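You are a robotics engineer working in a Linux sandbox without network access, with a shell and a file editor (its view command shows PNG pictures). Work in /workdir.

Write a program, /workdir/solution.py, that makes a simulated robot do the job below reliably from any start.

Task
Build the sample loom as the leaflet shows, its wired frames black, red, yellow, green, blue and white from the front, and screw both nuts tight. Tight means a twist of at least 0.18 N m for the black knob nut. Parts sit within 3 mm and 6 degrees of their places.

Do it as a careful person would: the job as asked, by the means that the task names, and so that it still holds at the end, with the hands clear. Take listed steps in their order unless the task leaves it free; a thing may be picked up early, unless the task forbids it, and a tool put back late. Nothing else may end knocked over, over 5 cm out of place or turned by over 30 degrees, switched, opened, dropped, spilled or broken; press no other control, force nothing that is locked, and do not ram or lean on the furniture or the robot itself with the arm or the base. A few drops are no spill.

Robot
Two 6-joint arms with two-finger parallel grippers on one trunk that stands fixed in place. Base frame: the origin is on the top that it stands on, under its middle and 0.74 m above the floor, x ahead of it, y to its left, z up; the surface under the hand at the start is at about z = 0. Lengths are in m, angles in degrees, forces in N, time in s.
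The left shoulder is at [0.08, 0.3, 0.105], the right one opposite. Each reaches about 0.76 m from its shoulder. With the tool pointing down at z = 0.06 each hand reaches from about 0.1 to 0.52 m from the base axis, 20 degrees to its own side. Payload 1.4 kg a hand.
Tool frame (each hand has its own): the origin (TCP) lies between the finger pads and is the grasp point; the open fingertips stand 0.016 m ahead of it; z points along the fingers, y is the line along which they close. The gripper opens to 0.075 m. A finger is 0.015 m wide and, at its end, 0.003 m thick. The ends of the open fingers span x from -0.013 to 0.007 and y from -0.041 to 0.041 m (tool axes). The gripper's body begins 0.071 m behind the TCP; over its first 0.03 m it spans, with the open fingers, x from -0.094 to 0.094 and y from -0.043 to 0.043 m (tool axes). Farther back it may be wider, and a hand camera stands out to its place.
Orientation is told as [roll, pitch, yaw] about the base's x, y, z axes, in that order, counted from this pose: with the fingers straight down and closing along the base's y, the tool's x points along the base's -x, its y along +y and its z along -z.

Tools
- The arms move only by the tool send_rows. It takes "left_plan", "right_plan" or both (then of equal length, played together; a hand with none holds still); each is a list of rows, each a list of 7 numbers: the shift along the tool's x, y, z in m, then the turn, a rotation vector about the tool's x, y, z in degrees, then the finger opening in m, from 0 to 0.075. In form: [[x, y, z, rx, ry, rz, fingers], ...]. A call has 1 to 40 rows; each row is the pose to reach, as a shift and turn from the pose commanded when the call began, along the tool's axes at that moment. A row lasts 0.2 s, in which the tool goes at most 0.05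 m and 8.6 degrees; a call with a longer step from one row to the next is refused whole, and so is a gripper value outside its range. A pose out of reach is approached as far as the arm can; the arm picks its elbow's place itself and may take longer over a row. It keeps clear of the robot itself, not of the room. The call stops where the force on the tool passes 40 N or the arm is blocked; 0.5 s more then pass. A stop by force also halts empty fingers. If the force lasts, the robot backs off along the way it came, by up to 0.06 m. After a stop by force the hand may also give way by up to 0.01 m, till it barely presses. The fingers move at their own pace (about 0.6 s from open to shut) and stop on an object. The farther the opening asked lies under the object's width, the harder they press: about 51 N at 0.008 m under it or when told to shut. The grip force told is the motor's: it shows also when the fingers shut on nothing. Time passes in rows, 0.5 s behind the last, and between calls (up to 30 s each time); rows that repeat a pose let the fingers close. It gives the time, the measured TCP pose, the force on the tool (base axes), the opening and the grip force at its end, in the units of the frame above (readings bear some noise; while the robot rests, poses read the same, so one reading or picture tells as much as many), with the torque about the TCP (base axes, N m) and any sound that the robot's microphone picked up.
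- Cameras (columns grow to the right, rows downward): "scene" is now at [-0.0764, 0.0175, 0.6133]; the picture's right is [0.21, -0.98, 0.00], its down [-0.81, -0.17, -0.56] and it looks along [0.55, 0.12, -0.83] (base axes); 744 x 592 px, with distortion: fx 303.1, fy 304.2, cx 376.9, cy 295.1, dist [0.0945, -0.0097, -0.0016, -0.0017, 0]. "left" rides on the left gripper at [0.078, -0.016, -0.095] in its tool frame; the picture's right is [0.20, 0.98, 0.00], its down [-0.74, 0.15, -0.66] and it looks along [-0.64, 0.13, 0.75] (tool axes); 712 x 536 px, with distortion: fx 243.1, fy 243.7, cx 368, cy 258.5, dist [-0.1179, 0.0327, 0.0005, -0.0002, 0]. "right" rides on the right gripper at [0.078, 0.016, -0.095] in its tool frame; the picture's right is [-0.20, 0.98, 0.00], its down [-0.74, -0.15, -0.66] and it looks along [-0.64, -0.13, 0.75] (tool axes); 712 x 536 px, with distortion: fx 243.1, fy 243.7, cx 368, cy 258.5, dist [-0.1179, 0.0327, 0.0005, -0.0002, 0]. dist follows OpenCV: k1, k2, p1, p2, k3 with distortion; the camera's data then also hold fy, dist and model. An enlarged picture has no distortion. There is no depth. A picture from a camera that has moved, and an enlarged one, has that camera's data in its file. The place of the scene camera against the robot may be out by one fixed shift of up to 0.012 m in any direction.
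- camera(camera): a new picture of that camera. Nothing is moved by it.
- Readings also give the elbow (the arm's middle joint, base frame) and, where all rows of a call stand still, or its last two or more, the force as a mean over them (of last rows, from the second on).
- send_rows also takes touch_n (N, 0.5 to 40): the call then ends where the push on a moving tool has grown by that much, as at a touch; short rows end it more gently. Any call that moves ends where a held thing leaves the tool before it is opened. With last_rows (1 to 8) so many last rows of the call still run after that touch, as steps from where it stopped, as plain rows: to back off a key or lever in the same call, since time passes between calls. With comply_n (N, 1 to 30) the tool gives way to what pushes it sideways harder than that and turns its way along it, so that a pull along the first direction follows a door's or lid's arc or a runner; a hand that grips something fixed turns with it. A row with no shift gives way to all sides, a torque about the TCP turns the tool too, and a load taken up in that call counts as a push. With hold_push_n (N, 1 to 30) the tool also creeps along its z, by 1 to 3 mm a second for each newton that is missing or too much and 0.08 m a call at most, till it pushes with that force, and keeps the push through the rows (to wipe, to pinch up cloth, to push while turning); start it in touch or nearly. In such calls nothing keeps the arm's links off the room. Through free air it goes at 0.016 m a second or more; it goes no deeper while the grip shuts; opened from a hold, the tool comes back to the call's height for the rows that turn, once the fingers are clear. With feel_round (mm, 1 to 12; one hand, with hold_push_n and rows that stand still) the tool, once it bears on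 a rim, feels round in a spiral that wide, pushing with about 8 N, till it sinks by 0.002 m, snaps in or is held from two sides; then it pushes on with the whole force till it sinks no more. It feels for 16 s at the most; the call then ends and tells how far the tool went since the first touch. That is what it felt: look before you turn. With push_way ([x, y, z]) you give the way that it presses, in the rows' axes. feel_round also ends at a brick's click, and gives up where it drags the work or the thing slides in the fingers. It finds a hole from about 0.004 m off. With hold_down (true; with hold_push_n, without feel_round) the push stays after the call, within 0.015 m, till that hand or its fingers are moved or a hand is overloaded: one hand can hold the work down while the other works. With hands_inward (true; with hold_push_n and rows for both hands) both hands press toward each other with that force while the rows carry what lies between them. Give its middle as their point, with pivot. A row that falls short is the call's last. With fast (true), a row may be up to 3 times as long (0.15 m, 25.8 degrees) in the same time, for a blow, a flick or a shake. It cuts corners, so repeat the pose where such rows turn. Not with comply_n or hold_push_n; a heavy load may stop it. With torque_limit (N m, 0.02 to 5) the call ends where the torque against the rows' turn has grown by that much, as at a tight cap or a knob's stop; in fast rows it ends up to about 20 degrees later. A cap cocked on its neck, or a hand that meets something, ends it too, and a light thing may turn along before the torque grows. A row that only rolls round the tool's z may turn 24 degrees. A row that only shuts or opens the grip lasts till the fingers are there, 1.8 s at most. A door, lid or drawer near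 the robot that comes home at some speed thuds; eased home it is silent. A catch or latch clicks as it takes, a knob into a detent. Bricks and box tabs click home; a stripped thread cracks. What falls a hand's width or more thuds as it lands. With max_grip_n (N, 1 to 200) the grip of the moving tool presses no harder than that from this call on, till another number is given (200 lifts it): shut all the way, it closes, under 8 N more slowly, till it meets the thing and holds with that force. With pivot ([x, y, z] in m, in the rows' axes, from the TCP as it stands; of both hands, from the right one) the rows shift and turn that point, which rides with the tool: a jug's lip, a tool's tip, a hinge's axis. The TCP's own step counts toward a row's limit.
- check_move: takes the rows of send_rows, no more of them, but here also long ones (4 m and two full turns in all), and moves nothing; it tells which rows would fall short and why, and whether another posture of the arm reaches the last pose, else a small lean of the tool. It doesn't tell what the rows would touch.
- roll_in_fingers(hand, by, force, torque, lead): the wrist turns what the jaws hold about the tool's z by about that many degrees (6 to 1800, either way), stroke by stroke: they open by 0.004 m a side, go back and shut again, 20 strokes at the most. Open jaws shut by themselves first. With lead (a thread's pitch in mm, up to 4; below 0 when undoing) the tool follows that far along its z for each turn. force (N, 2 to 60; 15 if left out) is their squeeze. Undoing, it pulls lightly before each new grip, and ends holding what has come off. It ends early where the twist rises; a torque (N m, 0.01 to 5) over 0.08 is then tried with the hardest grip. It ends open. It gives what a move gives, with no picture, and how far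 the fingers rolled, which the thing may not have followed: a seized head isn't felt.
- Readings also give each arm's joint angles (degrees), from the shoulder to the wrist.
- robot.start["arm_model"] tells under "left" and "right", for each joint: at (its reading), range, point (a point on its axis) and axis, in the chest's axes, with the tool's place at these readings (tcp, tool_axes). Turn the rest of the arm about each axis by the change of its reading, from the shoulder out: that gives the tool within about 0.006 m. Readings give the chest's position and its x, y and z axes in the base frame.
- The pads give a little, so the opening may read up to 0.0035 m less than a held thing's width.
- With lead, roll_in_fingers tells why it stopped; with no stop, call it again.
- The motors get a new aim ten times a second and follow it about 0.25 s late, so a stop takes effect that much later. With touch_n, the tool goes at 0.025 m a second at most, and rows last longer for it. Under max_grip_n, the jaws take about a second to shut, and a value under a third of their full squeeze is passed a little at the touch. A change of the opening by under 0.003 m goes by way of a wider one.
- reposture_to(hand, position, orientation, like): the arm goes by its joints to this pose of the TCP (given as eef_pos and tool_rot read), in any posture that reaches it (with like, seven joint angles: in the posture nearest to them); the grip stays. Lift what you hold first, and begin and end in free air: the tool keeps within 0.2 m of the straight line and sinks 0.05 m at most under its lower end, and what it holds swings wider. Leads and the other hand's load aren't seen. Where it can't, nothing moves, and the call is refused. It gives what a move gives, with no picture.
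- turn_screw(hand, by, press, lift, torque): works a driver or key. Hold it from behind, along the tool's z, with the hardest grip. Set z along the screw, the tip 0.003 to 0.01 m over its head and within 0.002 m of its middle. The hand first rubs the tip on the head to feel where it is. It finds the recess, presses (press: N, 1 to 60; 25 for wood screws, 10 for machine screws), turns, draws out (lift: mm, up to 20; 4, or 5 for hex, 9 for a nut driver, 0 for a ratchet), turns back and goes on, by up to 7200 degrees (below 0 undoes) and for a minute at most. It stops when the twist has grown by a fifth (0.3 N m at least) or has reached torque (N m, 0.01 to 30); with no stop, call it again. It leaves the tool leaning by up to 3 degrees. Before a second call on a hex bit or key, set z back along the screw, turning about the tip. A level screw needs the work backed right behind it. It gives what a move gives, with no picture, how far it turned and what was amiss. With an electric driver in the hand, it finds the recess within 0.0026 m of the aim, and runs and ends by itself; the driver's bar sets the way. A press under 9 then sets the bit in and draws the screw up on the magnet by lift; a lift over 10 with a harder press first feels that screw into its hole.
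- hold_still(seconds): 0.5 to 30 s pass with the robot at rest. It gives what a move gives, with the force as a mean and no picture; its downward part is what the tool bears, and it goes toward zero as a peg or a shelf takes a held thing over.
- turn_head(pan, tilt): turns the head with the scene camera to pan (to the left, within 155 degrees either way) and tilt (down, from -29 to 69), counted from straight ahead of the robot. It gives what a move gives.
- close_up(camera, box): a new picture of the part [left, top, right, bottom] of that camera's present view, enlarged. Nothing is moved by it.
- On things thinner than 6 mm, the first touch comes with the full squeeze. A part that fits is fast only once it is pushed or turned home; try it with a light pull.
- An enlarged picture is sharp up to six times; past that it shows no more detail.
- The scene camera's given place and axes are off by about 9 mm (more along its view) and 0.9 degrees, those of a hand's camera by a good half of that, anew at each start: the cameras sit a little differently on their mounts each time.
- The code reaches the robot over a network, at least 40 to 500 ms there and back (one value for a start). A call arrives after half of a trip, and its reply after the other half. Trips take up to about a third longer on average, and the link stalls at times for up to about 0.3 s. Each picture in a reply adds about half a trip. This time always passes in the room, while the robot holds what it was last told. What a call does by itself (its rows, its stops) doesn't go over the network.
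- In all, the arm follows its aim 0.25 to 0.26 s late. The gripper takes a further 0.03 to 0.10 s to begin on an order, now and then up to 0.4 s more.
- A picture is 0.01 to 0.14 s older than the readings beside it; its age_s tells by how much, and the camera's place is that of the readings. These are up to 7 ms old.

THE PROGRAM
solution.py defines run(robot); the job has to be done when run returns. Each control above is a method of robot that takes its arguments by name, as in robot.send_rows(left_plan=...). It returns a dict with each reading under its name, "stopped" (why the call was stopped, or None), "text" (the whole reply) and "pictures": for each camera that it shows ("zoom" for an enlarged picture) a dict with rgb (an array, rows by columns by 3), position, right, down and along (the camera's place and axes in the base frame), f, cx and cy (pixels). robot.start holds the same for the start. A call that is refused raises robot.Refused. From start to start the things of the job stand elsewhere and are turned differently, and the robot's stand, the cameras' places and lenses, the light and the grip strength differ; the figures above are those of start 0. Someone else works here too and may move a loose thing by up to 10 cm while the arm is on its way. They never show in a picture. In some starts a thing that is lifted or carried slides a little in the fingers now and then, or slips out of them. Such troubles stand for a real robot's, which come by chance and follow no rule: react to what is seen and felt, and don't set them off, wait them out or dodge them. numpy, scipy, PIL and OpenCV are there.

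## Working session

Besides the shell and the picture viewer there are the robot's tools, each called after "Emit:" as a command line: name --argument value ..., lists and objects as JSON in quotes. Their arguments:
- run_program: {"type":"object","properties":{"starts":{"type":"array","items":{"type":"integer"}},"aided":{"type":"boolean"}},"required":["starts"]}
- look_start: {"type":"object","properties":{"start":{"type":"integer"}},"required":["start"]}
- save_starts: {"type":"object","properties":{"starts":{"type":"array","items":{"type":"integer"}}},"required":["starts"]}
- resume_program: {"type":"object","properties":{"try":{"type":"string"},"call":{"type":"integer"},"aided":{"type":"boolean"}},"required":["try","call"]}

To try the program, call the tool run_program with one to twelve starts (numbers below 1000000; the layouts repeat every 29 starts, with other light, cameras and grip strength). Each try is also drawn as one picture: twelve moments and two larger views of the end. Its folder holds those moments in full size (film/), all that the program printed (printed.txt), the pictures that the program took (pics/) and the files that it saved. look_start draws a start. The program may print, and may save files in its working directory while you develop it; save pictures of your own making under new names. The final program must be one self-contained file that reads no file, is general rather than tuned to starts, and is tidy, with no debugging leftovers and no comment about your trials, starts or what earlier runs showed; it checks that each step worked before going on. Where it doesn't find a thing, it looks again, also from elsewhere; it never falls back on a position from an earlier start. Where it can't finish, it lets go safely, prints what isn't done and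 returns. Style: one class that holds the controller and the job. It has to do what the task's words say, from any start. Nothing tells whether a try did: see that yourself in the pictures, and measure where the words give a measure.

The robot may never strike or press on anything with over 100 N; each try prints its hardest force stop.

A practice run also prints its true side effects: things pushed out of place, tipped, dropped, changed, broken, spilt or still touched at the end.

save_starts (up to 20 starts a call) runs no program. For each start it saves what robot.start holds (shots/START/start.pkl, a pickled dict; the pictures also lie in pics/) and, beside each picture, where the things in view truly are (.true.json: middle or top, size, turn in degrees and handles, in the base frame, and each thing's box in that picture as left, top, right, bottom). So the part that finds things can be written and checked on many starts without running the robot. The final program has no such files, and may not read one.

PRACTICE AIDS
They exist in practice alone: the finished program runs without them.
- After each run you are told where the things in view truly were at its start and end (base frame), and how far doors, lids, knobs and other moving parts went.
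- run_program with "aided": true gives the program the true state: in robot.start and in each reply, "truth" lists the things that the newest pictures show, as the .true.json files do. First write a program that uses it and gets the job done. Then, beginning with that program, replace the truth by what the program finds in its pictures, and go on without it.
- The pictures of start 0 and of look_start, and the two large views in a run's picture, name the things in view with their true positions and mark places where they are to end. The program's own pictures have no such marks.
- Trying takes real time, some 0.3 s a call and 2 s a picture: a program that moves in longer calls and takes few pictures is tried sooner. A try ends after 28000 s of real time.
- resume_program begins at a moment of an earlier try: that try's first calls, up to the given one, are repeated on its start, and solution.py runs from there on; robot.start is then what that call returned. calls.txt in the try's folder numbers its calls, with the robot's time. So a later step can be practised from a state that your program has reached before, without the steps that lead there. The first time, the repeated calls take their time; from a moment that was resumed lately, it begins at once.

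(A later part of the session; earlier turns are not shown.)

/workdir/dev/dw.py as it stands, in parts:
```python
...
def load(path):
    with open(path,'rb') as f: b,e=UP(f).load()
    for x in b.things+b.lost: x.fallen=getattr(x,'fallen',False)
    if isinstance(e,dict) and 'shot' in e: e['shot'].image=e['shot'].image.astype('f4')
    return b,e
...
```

Emit:
run_program --starts '[220,221,222,223,224,225,226,227,228,229]'

```text
start 220: the program ran to its end; ended at 1629 s after 932 calls; force stops 0; side effects: none; picture: runs/035_start220/film.png
truly, at the start (base frame, m): loom base middle [0.37, 0.145, 0.078], turned -91.0 degrees; loom side frame middle [0.355, 0.524, 0.064], turned -90.0 degrees; loom side frame middle [0.355, 0.472, 0.064], turned -90.0 degrees; red heddle shaft middle [0.457, -0.092, 0.047], turned -90.0 degrees; yellow heddle shaft middle [0.352, -0.092, 0.047], turned -90.0 degrees; green heddle shaft middle [0.492, -0.092, 0.047], turned -90.0 degrees; blue heddle shaft middle [0.422, -0.092, 0.047], turned -90.0 degrees; black reed middle [0.527, -0.092, 0.047], turned -90.0 degrees; white raddle middle [0.387, -0.092, 0.047], turned -90.0 degrees; purple warp beam middle [0.27, -0.123, 0.016], turned -90.0 degrees; bare cloth beam middle [0.098, -0.045, 0.016], turned -87.0 degrees; cross bar middle [0.182, 0.296, 0.008], turned 85.0 degrees; cross bar middle [0.254, 0.432, 0.008], turned -2.0 degrees; top rail middle [0.34, 0.307, 0.006], turned 0.0 degrees; black knob nut middle [0.261, 0.372, 0.008], turned -48.0 degrees; black knob nut middle [0.486, 0.365, 0.008], turned -104.0 degrees
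truly, at the end (base frame, m): loom base middle [0.37, 0.145, 0.078], turned -91.0 degrees; loom side frame middle [0.372, 0.216, 0.074], turned -91.0 degrees; loom side frame middle [0.369, 0.074, 0.074], turned -91.0 degrees; red heddle shaft middle [0.347, 0.145, 0.087], turned -91.0 degrees; yellow heddle shaft middle [0.362, 0.146, 0.087], turned -91.0 degrees; green heddle shaft middle [0.378, 0.144, 0.087], turned -91.0 degrees; blue heddle shaft middle [0.394, 0.145, 0.087], turned -91.0 degrees; black reed middle [0.329, 0.146, 0.087], turned -91.0 degrees; white raddle middle [0.412, 0.143, 0.087], turned -91.0 degrees; bare cloth beam middle [0.291, 0.146, 0.051], turned -91.0 degrees; cross bar middle [0.26, 0.147, 0.068], turned 89.0 degrees; cross bar middle [0.481, 0.143, 0.068], turned -91.0 degrees; top rail middle [0.371, 0.145, 0.137], turned -91.0 degrees; black knob nut middle [0.368, 0.044, 0.151], turned -11.0 degrees; black knob nut middle [0.372, 0.246, 0.151], turned -95.0 degrees

start 221: the program ran to its end; ended at 1634 s after 1009 calls; force stops 0; side effects: none; picture: runs/035_start221/film.png
truly, at the start (base frame, m): loom base middle [0.384, 0.048, 0.078], turned -87.0 degrees; loom side frame middle [0.376, 0.453, 0.058], turned -90.0 degrees; loom side frame middle [0.401, 0.322, 0.058], turned -92.0 degrees; red heddle shaft middle [0.457, -0.192, 0.047], turned -90.0 degrees; yellow heddle shaft middle [0.352, -0.192, 0.047], turned -90.0 degrees; green heddle shaft middle [0.492, -0.192, 0.047], turned -90.0 degrees; blue heddle shaft middle [0.422, -0.192, 0.047], turned -90.0 degrees; black reed middle [0.527, -0.192, 0.047], turned -90.0 degrees; white raddle middle [0.387, -0.192, 0.047], turned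 -90.0 degrees; purple warp beam middle [0.26, -0.209, 0.016], turned -94.0 degrees; bare cloth beam middle [0.155, -0.021, 0.016], turned -91.0 degrees; cross bar middle [0.306, 0.284, 0.008], turned -2.0 degrees; cross bar middle [0.15, 0.211, 0.008], turned 94.0 degrees; top rail middle [0.343, 0.21, 0.006], turned 0.0 degrees; black knob nut middle [0.445, 0.27, 0.008], turned -85.0 degrees; black knob nut middle [0.503, 0.271, 0.008], turned -90.0 degrees
truly, at the end (base frame, m): loom base middle [0.384, 0.048, 0.078], turned -87.0 degrees; loom side frame middle [0.38, 0.119, 0.074], turned -87.0 degrees; loom side frame middle [0.388, -0.024, 0.074], turned -87.0 degrees; red heddle shaft middle [0.36, 0.045, 0.087], turned -87.0 degrees; yellow heddle shaft middle [0.376, 0.046, 0.087], turned -87.0 degrees; green heddle shaft middle [0.392, 0.048, 0.087], turned -87.0 degrees; blue heddle shaft middle [0.408, 0.048, 0.087], turned -87.0 degrees; black reed middle [0.342, 0.044, 0.087], turned -87.0 degrees; white raddle middle [0.426, 0.05, 0.087], turned -87.0 degrees; bare cloth beam middle [0.304, 0.043, 0.051], turned -87.0 degrees; cross bar middle [0.495, 0.054, 0.068], turned -87.0 degrees; cross bar middle [0.274, 0.042, 0.068], turned 93.0 degrees; top rail middle [0.384, 0.048, 0.137], turned -87.0 degrees; black knob nut middle [0.378, 0.148, 0.151], turned -79.0 degrees; black knob nut middle [0.389, -0.053, 0.151], turned -128.0 degrees
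side: it slipped out of the fingers
cloth: it slipped out of the fingers

start 222: the program ran to its end; ended at 1449 s after 858 calls; force stops 0; side effects: none; picture: runs/035_start222/film.png
truly, at the start (base frame, m): loom base middle [0.375, 0.227, 0.078], turned -91.0 degrees; loom side frame middle [0.355, 0.624, 0.064], turned -90.0 degrees; loom side frame middle [0.355, 0.572, 0.064], turned -90.0 degrees; red heddle shaft middle [0.457, 0.008, 0.047], turned -90.0 degrees; yellow heddle shaft middle [0.352, 0.008, 0.047], turned -90.0 degrees; green heddle shaft middle [0.492, 0.008, 0.047], turned -90.0 degrees; blue heddle shaft middle [0.422, 0.008, 0.047], turned -90.0 degrees; black reed middle [0.527, 0.008, 0.047], turned -90.0 degrees; white raddle middle [0.387, 0.008, 0.047], turned -90.0 degrees; purple warp beam middle [0.298, -0.043, 0.016], turned -105.0 degrees; bare cloth beam middle [0.156, 0.007, 0.016], turned -39.0 degrees; cross bar middle [0.158, 0.438, 0.008], turned -17.0 degrees; cross bar middle [0.383, 0.447, 0.008], turned -1.0 degrees; top rail middle [0.398, 0.392, 0.006], turned 175.0 degrees; black knob nut middle [0.401, 0.507, 0.008], turned -90.0 degrees; black knob nut middle [0.468, 0.488, 0.008], turned -82.0 degrees
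truly, at the end (base frame, m): loom base middle [0.374, 0.226, 0.078], turned -90.0 degrees; loom side frame middle [0.375, 0.298, 0.074], turned -90.0 degrees; loom side frame middle [0.374, 0.155, 0.074], turned -90.0 degrees; red heddle shaft middle [0.351, 0.227, 0.087], turned -91.0 degrees; yellow heddle shaft middle [0.366, 0.226, 0.087], turned -91.0 degrees; green heddle shaft middle [0.383, 0.227, 0.087], turned -91.0 degrees; blue heddle shaft middle [0.398, 0.227, 0.087], turned -91.0 degrees; black reed middle [0.333, 0.228, 0.087], turned -91.0 degrees; white raddle middle [0.416, 0.226, 0.087], turned -91.0 degrees; bare cloth beam middle [0.295, 0.227, 0.051], turned -91.0 degrees; cross bar middle [0.485, 0.225, 0.068], turned 89.0 degrees; cross bar middle [0.264, 0.228, 0.068], turned -91.0 degrees; top rail middle [0.374, 0.227, 0.137], turned 90.0 degrees; black knob nut middle [0.374, 0.125, 0.151], turned -89.0 degrees; black knob nut middle [0.375, 0.327, 0.151], turned -50.0 degrees
warp: it is not where it was
bar: it slipped out of the fingers

start 223: the program ran to its end; ended at 1516 s after 909 calls; force stops 0; side effects: none; picture: runs/035_start223/film.png
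truly, at the start (base frame, m): loom base middle [0.365, 0.044, 0.078], turned -91.0 degrees; loom side frame middle [0.355, 0.424, 0.064], turned -90.0 degrees; loom side frame middle [0.355, 0.372, 0.064], turned -90.0 degrees; red heddle shaft middle [0.457, -0.192, 0.047], turned -90.0 degrees; yellow heddle shaft middle [0.352, -0.192, 0.047], turned -90.0 degrees; green heddle shaft middle [0.492, -0.192, 0.047], turned -90.0 degrees; blue heddle shaft middle [0.422, -0.192, 0.047], turned -90.0 degrees; black reed middle [0.527, -0.192, 0.047], turned -90.0 degrees; white raddle middle [0.387, -0.192, 0.047], turned -90.0 degrees; purple warp beam middle [0.293, -0.2, 0.016], turned -96.0 degrees; bare cloth beam middle [0.099, -0.124, 0.016], turned -2.0 degrees; cross bar middle [0.125, 0.07, 0.008], turned 60.0 degrees; cross bar middle [0.326, 0.328, 0.008], turned 3.0 degrees; top rail middle [0.249, 0.201, 0.006], turned -2.0 degrees; black knob nut middle [0.304, 0.276, 0.008], turned 123.0 degrees; black knob nut middle [0.442, 0.267, 0.008], turned -107.0 degrees
truly, at the end (base frame, m): loom base middle [0.366, 0.042, 0.078], turned -91.0 degrees; loom side frame middle [0.367, 0.114, 0.074], turned -91.0 degrees; loom side frame middle [0.365, -0.029, 0.074], turned -91.0 degrees; red heddle shaft middle [0.342, 0.042, 0.087], turned -90.0 degrees; yellow heddle shaft middle [0.358, 0.044, 0.087], turned -91.0 degrees; green heddle shaft middle [0.374, 0.042, 0.087], turned -91.0 degrees; blue heddle shaft middle [0.39, 0.043, 0.087], turned -91.0 degrees; black reed middle [0.324, 0.042, 0.087], turned -90.0 degrees; white raddle middle [0.408, 0.043, 0.087], turned -91.0 degrees; bare cloth beam middle [0.286, 0.044, 0.051], turned -90.0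 degrees; cross bar middle [0.255, 0.043, 0.068], turned 90.0 degrees; cross bar middle [0.477, 0.041, 0.068], turned -90.0 degrees; top rail middle [0.366, 0.042, 0.137], turned -90.0 degrees; black knob nut middle [0.365, -0.059, 0.151], turned 131.0 degrees; black knob nut middle [0.367, 0.143, 0.151], turned -117.0 degrees

start 224: the program ran to its end; ended at 1647 s after 926 calls; force stops 0; side effects: none; picture: runs/035_start224/film.png
truly, at the start (base frame, m): loom base middle [0.374, 0.071, 0.078], turned -90.0 degrees; loom side frame middle [0.363, 0.503, 0.058], turned -92.0 degrees; loom side frame middle [0.355, 0.422, 0.064], turned -90.0 degrees; red heddle shaft middle [0.457, -0.142, 0.047], turned -90.0 degrees; yellow heddle shaft middle [0.352, -0.142, 0.047], turned -90.0 degrees; green heddle shaft middle [0.492, -0.142, 0.047], turned -90.0 degrees; blue heddle shaft middle [0.422, -0.142, 0.047], turned -90.0 degrees; black reed middle [0.527, -0.142, 0.047], turned -90.0 degrees; white raddle middle [0.387, -0.142, 0.047], turned -90.0 degrees; purple warp beam middle [0.248, -0.152, 0.016], turned -93.0 degrees; bare cloth beam middle [0.137, -0.016, 0.016], turned 60.0 degrees; cross bar middle [0.29, 0.312, 0.008], turned -9.0 degrees; cross bar middle [0.298, 0.376, 0.008], turned -7.0 degrees; top rail middle [0.284, 0.25, 0.006], turned 3.0 degrees; black knob nut middle [0.453, 0.274, 0.008], turned -112.0 degrees; black knob nut middle [0.461, 0.326, 0.008], turned -93.0 degrees
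truly, at the end (base frame, m): loom base middle [0.374, 0.071, 0.078], turned -90.0 degrees; loom side frame middle [0.375, 0.142, 0.074], turned -90.0 degrees; loom side frame middle [0.374, 0.0, 0.074], turned -90.0 degrees; red heddle shaft middle [0.351, 0.071, 0.087], turned 90.0 degrees; yellow heddle shaft middle [0.367, 0.07, 0.087], turned -90.0 degrees; green heddle shaft middle [0.382, 0.071, 0.087], turned -90.0 degrees; blue heddle shaft middle [0.398, 0.071, 0.087], turned -90.0 degrees; black reed middle [0.332, 0.071, 0.087], turned -90.0 degrees; white raddle middle [0.416, 0.071, 0.087], turned -90.0 degrees; bare cloth beam middle [0.294, 0.071, 0.051], turned 90.0 degrees; cross bar middle [0.264, 0.071, 0.068], turned -90.0 degrees; cross bar middle [0.485, 0.071, 0.068], turned -90.0 degrees; top rail middle [0.374, 0.071, 0.137], turned -90.0 degrees; black knob nut middle [0.374, -0.03, 0.151], turned -149.0 degrees; black knob nut middle [0.374, 0.172, 0.151], turned -93.0 degrees
red: it slipped out of the fingers
rail: it is not where it was
rail: the first hole missed its stud

start 225: the program ran to its end; ended at 1637 s after 971 calls; force stops 0; side effects: none; picture: runs/035_start225/film.png
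truly, at the start (base frame, m): loom base middle [0.347, 0.039, 0.078], turned -90.0 degrees; loom side frame middle [0.349, 0.45, 0.058], turned -91.0 degrees; loom side frame middle [0.396, 0.328, 0.058], turned -90.0 degrees; red heddle shaft middle [0.457, -0.192, 0.047], turned -90.0 degrees; yellow heddle shaft middle [0.352, -0.192, 0.047], turned -90.0 degrees; green heddle shaft middle [0.492, -0.192, 0.047], turned -90.0 degrees; blue heddle shaft middle [0.422, -0.192, 0.047], turned -90.0 degrees; black reed middle [0.527, -0.192, 0.047], turned -90.0 degrees; white raddle middle [0.387, -0.192, 0.047], turned -90.0 degrees; purple warp beam middle [0.614, -0.198, 0.016], turned 102.0 degrees; bare cloth beam middle [0.223, -0.208, 0.016], turned -77.0 degrees; cross bar middle [0.285, 0.276, 0.008], turned 10.0 degrees; cross bar middle [0.147, 0.134, 0.008], turned -90.0 degrees; top rail middle [0.375, 0.21, 0.006], turned 176.0 degrees; black knob nut middle [0.434, 0.27, 0.008], turned -93.0 degrees; black knob nut middle [0.511, 0.273, 0.008], turned -82.0 degrees
truly, at the end (base frame, m): loom base middle [0.347, 0.039, 0.078], turned -90.0 degrees; loom side frame middle [0.347, -0.033, 0.074], turned -90.0 degrees; loom side frame middle [0.347, 0.11, 0.074], turned -90.0 degrees; red heddle shaft middle [0.323, 0.039, 0.087], turned -90.0 degrees; yellow heddle shaft middle [0.339, 0.039, 0.087], turned -90.0 degrees; green heddle shaft middle [0.355, 0.039, 0.087], turned -90.0 degrees; blue heddle shaft middle [0.371, 0.038, 0.087], turned -90.0 degrees; black reed middle [0.305, 0.039, 0.087], turned -90.0 degrees; white raddle middle [0.389, 0.038, 0.087], turned -90.0 degrees; purple warp beam middle [0.427, 0.038, 0.051], turned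 90.0 degrees; bare cloth beam middle [0.267, 0.039, 0.051], turned -90.0 degrees; cross bar middle [0.236, 0.04, 0.068], turned -90.0 degrees; cross bar middle [0.458, 0.038, 0.068], turned -90.0 degrees; top rail middle [0.348, 0.039, 0.137], turned 90.0 degrees; black knob nut middle [0.346, -0.062, 0.151], turned -141.0 degrees; black knob nut middle [0.347, 0.14, 0.151], turned -93.0 degrees

start 226: the program ran to its end; ended at 1681 s after 1001 calls; force stops 0; side effects: none; picture: runs/035_start226/film.png
truly, at the start (base frame, m): loom base middle [0.387, -0.006, 0.078], turned -86.0 degrees; loom side frame middle [0.355, 0.374, 0.064], turned -90.0 degrees; loom side frame middle [0.347, 0.293, 0.058], turned -90.0 degrees; red heddle shaft middle [0.458, -0.242, 0.047], turned -90.0 degrees; yellow heddle shaft middle [0.353, -0.242, 0.047], turned -90.0 degrees; green heddle shaft middle [0.493, -0.242, 0.047], turned -90.0 degrees; blue heddle shaft middle [0.423, -0.242, 0.047], turned -90.0 degrees; black reed middle [0.528, -0.242, 0.047], turned -90.0 degrees; white raddle middle [0.388, -0.242, 0.047], turned -90.0 degrees; purple warp beam middle [0.273, -0.23, 0.016], turned -86.0 degrees; bare cloth beam middle [0.144, -0.157, 0.016], turned 0.0 degrees; cross bar middle [0.143, 0.079, 0.008], turned -78.0 degrees; cross bar middle [0.292, 0.237, 0.008], turned -169.0 degrees; top rail middle [0.343, 0.163, 0.006], turned 5.0 degrees; black knob nut middle [0.419, 0.228, 0.008], turned 91.0 degrees; black knob nut middle [0.496, 0.227, 0.008], turned 79.0 degrees
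truly, at the end (base frame, m): loom base middle [0.387, -0.006, 0.078], turned -86.0 degrees; loom side frame middle [0.382, 0.065, 0.074], turned -86.0 degrees; loom side frame middle [0.392, -0.077, 0.074], turned -86.0 degrees; red heddle shaft middle [0.363, -0.008, 0.087], turned -86.0 degrees; yellow heddle shaft middle [0.379, -0.007, 0.087], turned -86.0 degrees; green heddle shaft middle [0.395, -0.006, 0.087], turned -86.0 degrees; blue heddle shaft middle [0.411, -0.005, 0.087], turned -86.0 degrees; black reed middle [0.345, -0.01, 0.087], turned -86.0 degrees; white raddle middle [0.429, -0.003, 0.087], turned -86.0 degrees; bare cloth beam middle [0.307, -0.013, 0.051], turned 94.0 degrees; cross bar middle [0.277, -0.014, 0.068], turned -86.0 degrees; cross bar middle [0.498, 0.002, 0.068], turned 94.0 degrees; top rail middle [0.387, -0.007, 0.137], turned -86.0 degrees; black knob nut middle [0.38, 0.094, 0.151], turned -139.0 degrees; black knob nut middle [0.394, -0.107, 0.151], turned 15.0 degrees
rail: it slipped out of the fingers
nut: it is not where it was
nut: it does not go down
nut: it does not go down

start 227: the program ran to its end; ended at 1323 s after 870 calls; force stops 0; side effects: none; picture: runs/035_start227/film.png
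truly, at the start (base frame, m): loom base middle [0.374, 0.335, 0.078], turned -86.0 degrees; loom side frame middle [0.343, 0.752, 0.058], turned -90.0 degrees; loom side frame middle [0.355, 0.672, 0.064], turned -90.0 degrees; red heddle shaft middle [0.457, 0.108, 0.047], turned -90.0 degrees; yellow heddle shaft middle [0.352, 0.108, 0.047], turned -90.0 degrees; green heddle shaft middle [0.492, 0.108, 0.047], turned -90.0 degrees; blue heddle shaft middle [0.422, 0.108, 0.047], turned -90.0 degrees; black reed middle [0.527, 0.108, 0.047], turned -90.0 degrees; white raddle middle [0.387, 0.108, 0.047], turned -90.0 degrees; purple warp beam middle [0.29, 0.083, 0.016], turned -82.0 degrees; bare cloth beam middle [0.114, 0.133, 0.016], turned -138.0 degrees; cross bar middle [0.298, 0.566, 0.008], turned 1.0 degrees; cross bar middle [0.151, 0.631, 0.008], turned -175.0 degrees; top rail middle [0.301, 0.515, 0.006], turned 3.0 degrees; black knob nut middle [0.465, 0.515, 0.008], turned -117.0 degrees; black knob nut middle [0.498, 0.597, 0.008], turned -91.0 degrees
truly, at the end (base frame, m): loom base middle [0.374, 0.335, 0.078], turned -86.0 degrees; loom side frame middle [0.369, 0.406, 0.074], turned -86.0 degrees; loom side frame middle [0.38, 0.264, 0.074], turned -86.0 degrees; red heddle shaft middle [0.35, 0.334, 0.087], turned -86.0 degrees; yellow heddle shaft middle [0.366, 0.335, 0.087], turned -86.0 degrees; green heddle shaft middle [0.382, 0.336, 0.087], turned -86.0 degrees; blue heddle shaft middle [0.399, 0.337, 0.087], turned -86.0 degrees; black reed middle [0.333, 0.332, 0.087], turned -86.0 degrees; white raddle middle [0.416, 0.338, 0.087], turned -86.0 degrees; purple warp beam middle [0.454, 0.342, 0.051], turned 94.0 degrees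; bare cloth beam middle [0.295, 0.329, 0.051], turned 94.0 degrees; cross bar middle [0.485, 0.344, 0.068], turned -86.0 degrees; cross bar middle [0.264, 0.326, 0.068], turned -86.0 degrees; top rail middle [0.374, 0.336, 0.137], turned -86.0 degrees; black knob nut middle [0.367, 0.436, 0.151], turned -70.0 degrees; black knob nut middle [0.382, 0.235, 0.151], turned -81.0 degrees
cloth: it is not where it was

start 228: the program ran to its end; ended at 1759 s after 1039 calls; force stops 0; side effects: none; picture: runs/035_start228/film.png
truly, at the start (base frame, m): loom base middle [0.361, 0.053, 0.078], turned -91.0 degrees; loom side frame middle [0.369, 0.456, 0.058], turned -91.0 degrees; loom side frame middle [0.355, 0.372, 0.064], turned -90.0 degrees; red heddle shaft middle [0.457, -0.192, 0.047], turned -90.0 degrees; yellow heddle shaft middle [0.352, -0.192, 0.047], turned -90.0 degrees; green heddle shaft middle [0.492, -0.192, 0.047], turned -90.0 degrees; blue heddle shaft middle [0.422, -0.192, 0.047], turned -90.0 degrees; black reed middle [0.527, -0.192, 0.047], turned -90.0 degrees; white raddle middle [0.387, -0.192, 0.047], turned -90.0 degrees; purple warp beam middle [0.276, -0.177, 0.016], turned -97.0 degrees; bare cloth beam middle [0.181, -0.189, 0.016], turned 68.0 degrees; cross bar middle [0.247, 0.278, 0.008], turned 5.0 degrees; cross bar middle [0.144, 0.023, 0.008], turned 70.0 degrees; top rail middle [0.34, 0.207, 0.006], turned 0.0 degrees; black knob nut middle [0.408, 0.29, 0.008], turned -114.0 degrees; black knob nut middle [0.499, 0.273, 0.008], turned 157.0 degrees
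truly, at the end (base frame, m): loom base middle [0.361, 0.052, 0.078], turned -91.0 degrees; loom side frame middle [0.363, 0.124, 0.074], turned -91.0 degrees; loom side frame middle [0.361, -0.019, 0.074], turned -91.0 degrees; red heddle shaft middle [0.337, 0.052, 0.087], turned -91.0 degrees; yellow heddle shaft middle [0.354, 0.052, 0.087], turned -90.0 degrees; green heddle shaft middle [0.37, 0.051, 0.087], turned -91.0 degrees; blue heddle shaft middle [0.385, 0.052, 0.087], turned -91.0 degrees; black reed middle [0.32, 0.053, 0.087], turned -91.0 degrees; white raddle middle [0.404, 0.051, 0.087], turned -91.0 degrees; bare cloth beam middle [0.282, 0.055, 0.051], turned 89.0 degrees; cross bar middle [0.251, 0.055, 0.068], turned -91.0 degrees; cross bar middle [0.472, 0.051, 0.068], turned 89.0 degrees; top rail middle [0.361, 0.053, 0.137], turned -91.0 degrees; black knob nut middle [0.363, 0.153, 0.151], turned -117.0 degrees; black knob nut middle [0.36, -0.049, 0.151], turned 114.0 degrees
bar: it does not lie in its seat
blue: it slipped out of the fingers
rail: it slipped out of the fingers

start 229: the program ran to its end; ended at 1479 s after 981 calls; force stops 0; side effects: none; picture: runs/035_start229/film.png
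truly, at the start (base frame, m): loom base middle [0.38, 0.046, 0.078], turned -88.0 degrees; loom side frame middle [0.355, 0.424, 0.064], turned -90.0 degrees; loom side frame middle [0.355, 0.372, 0.064], turned -90.0 degrees; red heddle shaft middle [0.457, -0.192, 0.047], turned -90.0 degrees; yellow heddle shaft middle [0.352, -0.192, 0.047], turned -90.0 degrees; green heddle shaft middle [0.492, -0.192, 0.047], turned -90.0 degrees; blue heddle shaft middle [0.422, -0.192, 0.047], turned -90.0 degrees; black reed middle [0.527, -0.192, 0.047], turned -90.0 degrees; white raddle middle [0.387, -0.192, 0.047], turned -90.0 degrees; purple warp beam middle [0.273, -0.196, 0.016], turned -85.0 degrees; bare cloth beam middle [0.106, -0.107, 0.016], turned -7.0 degrees; cross bar middle [0.2, 0.27, 0.008], turned 175.0 degrees; cross bar middle [0.303, 0.329, 0.008], turned -2.0 degrees; top rail middle [0.356, 0.214, 0.006], turned 180.0 degrees; black knob nut middle [0.428, 0.303, 0.008], turned -71.0 degrees; black knob nut middle [0.495, 0.282, 0.008], turned -104.0 degrees
truly, at the end (base frame, m): loom base middle [0.38, 0.045, 0.078], turned -88.0 degrees; loom side frame middle [0.377, 0.117, 0.074], turned -88.0 degrees; loom side frame middle [0.383, -0.026, 0.074], turned -88.0 degrees; red heddle shaft middle [0.356, 0.045, 0.087], turned -88.0 degrees; yellow heddle shaft middle [0.372, 0.044, 0.087], turned -88.0 degrees; green heddle shaft middle [0.388, 0.046, 0.087], turned -88.0 degrees; blue heddle shaft middle [0.404, 0.046, 0.087], turned -88.0 degrees; black reed middle [0.338, 0.044, 0.087], turned -88.0 degrees; white raddle middle [0.422, 0.046, 0.087], turned -88.0 degrees; bare cloth beam middle [0.301, 0.043, 0.051], turned 92.0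 degrees; cross bar middle [0.27, 0.042, 0.068], turned 92.0 degrees; cross bar middle [0.491, 0.05, 0.068], turned -88.0 degrees; top rail middle [0.38, 0.046, 0.137], turned 92.0 degrees; black knob nut middle [0.376, 0.146, 0.151], turned -76.0 degrees; black knob nut middle [0.383, -0.055, 0.151], turned -166.0 degrees
bar: it does not go down
nut: it does not go down
```

```bash
cd /workdir; cat > dev/chk35.py <<'E'
import numpy as np,glob,json,re,cv2
D={
220:[(.37,.145,-91),(.372,.216),(.369,.074),(.347,.145),(.362,.146),(.378,.144),(.394,.145),(.329,.146),(.412,.143),(.291,.146),(.481,.143),(.26,.147),(.371,.145),(.368,.044),(.372,.246)],
221:[(.384,.048,-87),(.38,.119),(.388,-.024),(.36,.045),(.376,.046),(.392,.048),(.408,.048),(.342,.044),(.426,.05),(.304,.043),(.495,.054),(.274,.042),(.384,.048),(.389,-.053),(.378,.148)],
222:[(.374,.226,-90),(.375,.298),(.374,.155),(.351,.227),(.366,.226),(.383,.227),(.398,.227),(.333,.228),(.416,.226),(.295,.227),(.485,.225),(.264,.228),(.374,.227),(.374,.125),(.375,.327)],
223:[(.366,.042,-91),(.367,.114),(.365,-.029),(.342,.042),(.358,.044),(.374,.042),(.39,.043),(.324,.042),(.408,.043),(.286,.044),(.477,.041),(.255,.043),(.366,.042),(.365,-.059),(.367,.143)],
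224:[(.374,.071,-90),(.375,.142),(.374,0),(.351,.071),(.367,.07),(.382,.071),(.398,.071),(.332,.071),(.416,.071),(.294,.071),(.485,.071),(.264,.071),(.374,.071),(.374,-.03),(.374,.172)],
225:[(.347,.039,-90),(.347,.11),(.347,-.033),(.323,.039),(.339,.039),(.355,.039),(.371,.038),(.305,.039),(.389,.038),(.267,.039),(.458,.038),(.236,.04),(.348,.039),(.346,-.062),(.347,.14)],
226:[(.387,-.006,-86),(.382,.065),(.392,-.077),(.363,-.008),(.379,-.007),(.395,-.006),(.411,-.005),(.345,-.01),(.429,-.003),(.307,-.013),(.498,.002),(.277,-.014),(.387,-.007),(.394,-.107),(.38,.094)],
227:[(.374,.335,-86),(.369,.406),(.38,.264),(.35,.334),(.366,.335),(.382,.336),(.399,.337),(.333,.332),(.416,.338),(.295,.329),(.485,.344),(.264,.326),(.374,.336),(.382,.235),(.367,.436)],
228:[(.361,.052,-91),(.363,.124),(.361,-.019),(.337,.052),(.354,.052),(.37,.051),(.385,.052),(.32,.053),(.404,.051),(.282,.055),(.472,.051),(.251,.055),(.361,.053),(.36,-.049),(.363,.153)],
229:[(.38,.045,-88),(.377,.117),(.383,-.026),(.356,.045),(.372,.044),(.388,.046),(.404,.046),(.338,.044),(.422,.046),(.301,.043),(.491,.05),(.27,.042),(.38,.046),(.383,-.055),(.376,.146)]}
S=np.array([(0,71),(0,-71),(-24,0),(-8,0),(8,0),(24,0),(-42,0),(42,0),(-80,0),(111,0),(-111,0),(0,0),(0,-101),(0,101)])
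N='sideL sideR red yellow green blue black white cloth barR barF rail nutR nutL'.split()
tiles=[];ends=[]
for s,v in D.items():
    x,y,a=v[0]; a=np.radians(a+90); R=np.array([[np.cos(a),-np.sin(a)],[np.sin(a),np.cos(a)]])
    n=np.linalg.norm((np.array(v[1:])-[x,y])*1000@R-S,axis=1)
    print(s,'worst %.1f mm'%n.max(),N[n.argmax()])
    rows=[]
    for f in sorted(glob.glob(f'/workdir/runs/035_start{s}/pics/*_zoom.json'),key=lambda f:int(re.findall(r'(\d+)_zoom',f)[0])):
        j=json.load(open(f)); pos=np.array(j['position']); k=int(re.findall(r'(\d+)_zoom',f)[0])
        if pos[2]<0.5 or j['f']<700 or not 170<k<520: continue
        C=np.c_[j['right'],j['down'],j['along']]; L=(np.array([x+.08,y,.051])-pos)@C
        u,w_=(L[:2]/L[2]*j['f']+[j['cx'],j['cy']]).astype(int)
        if not(150<u<594 and 40<w_<550): continue
        im=cv2.imread(f.replace('.json','.png')); w=int(j['f']*0.11/L[2]); h=int(w*.6)
        c=cv2.resize(cv2.getRectSubPix(im,(2*w,2*h),(float(u),float(w_))),(320,192))
        b,g,r=[c[72:120,96:224,i].astype(float) for i in range(3)]
        rows.append((k,((b>1.03*g)&(r>1.15*g)&(r<1.8*g)&(g>25)).sum(),c))
    top=max(r[1] for r in rows); k,n,c=[r for r in rows if r[1]>=0.5*top][-1]
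    cv2.putText(c,f'{s} call {k}',(4,18),0,0.6,(0,255,255),2); tiles.append(c)
    e=cv2.imread(sorted(glob.glob(f'/workdir/runs/035_start{s}/film/*.png'))[-1]); ends.append(cv2.resize(e[40:280,120:520],(320,192)))
cv2.imwrite('/workdir/dev/a.png',np.vstack([np.hstack(t[i:i+5]) for t in (tiles,ends) for i in (0,5)]))
E
python3 dev/chk35.py; grep -l slipped runs/034_*/printed.txt runs/035_*/printed.txt | wc -l; cat runs/034_*/printed.txt runs/035_*/printed.txt | sed 's/^[a-z]*: //' | sort | uniq -c; for d in runs/034_* runs/035_*; do [ -s $d/printed.txt ] && grep -q . $d/printed.txt && echo -n "${d: -3} "; done; echo; md5sum solution.py runs/035_start229/solution.py runs/034_start210/solution.py
```

```text
220 worst 1.3 mm white
221 worst 1.8 mm black
222 worst 2.2 mm black
223 worst 1.9 mm yellow
224 worst 1.4 mm yellow
225 worst 1.0 mm sideR
226 worst 1.4 mm cloth
227 worst 1.5 mm barF
228 worst 1.9 mm cloth
229 worst 1.3 mm barF
8
      8 it does not go down
      3 it does not lie in its seat
      1 it is not between the fingers
      6 it is not where it was
     11 it slipped out of the fingers
      1 the fingers did not close on it
      2 the first hole missed its stud
      1 the hand was stopped
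210 212 213 214 216 218 221 222 224 226 227 228 229 
49348d94aa9d9b4aef4e9e0f2241b661  solution.py
49348d94aa9d9b4aef4e9e0f2241b661  runs/035_start229/solution.py
49348d94aa9d9b4aef4e9e0f2241b661  runs/034_start210/solution.py
```

View /workdir/dev/a.png

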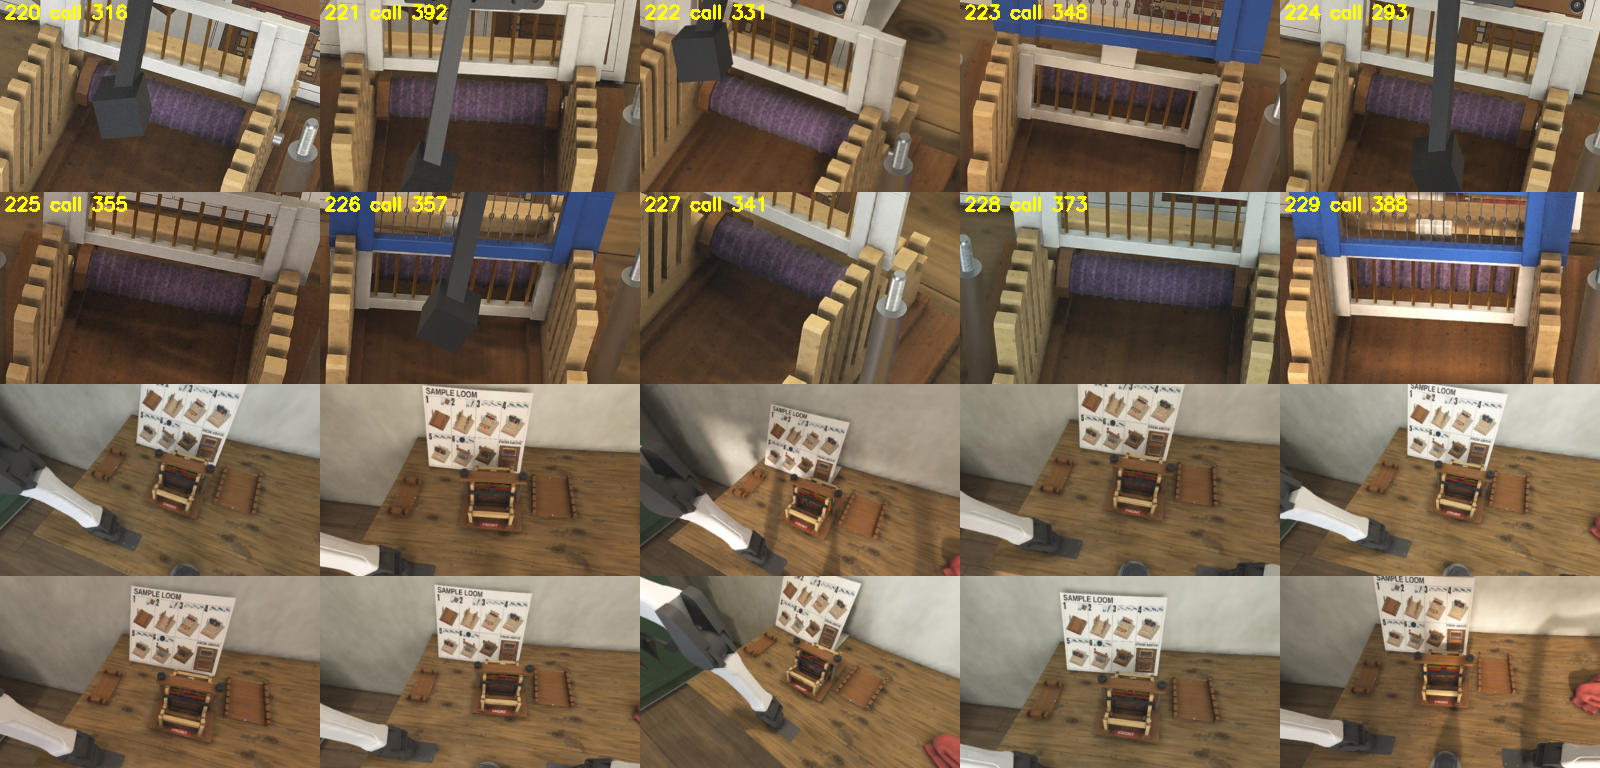

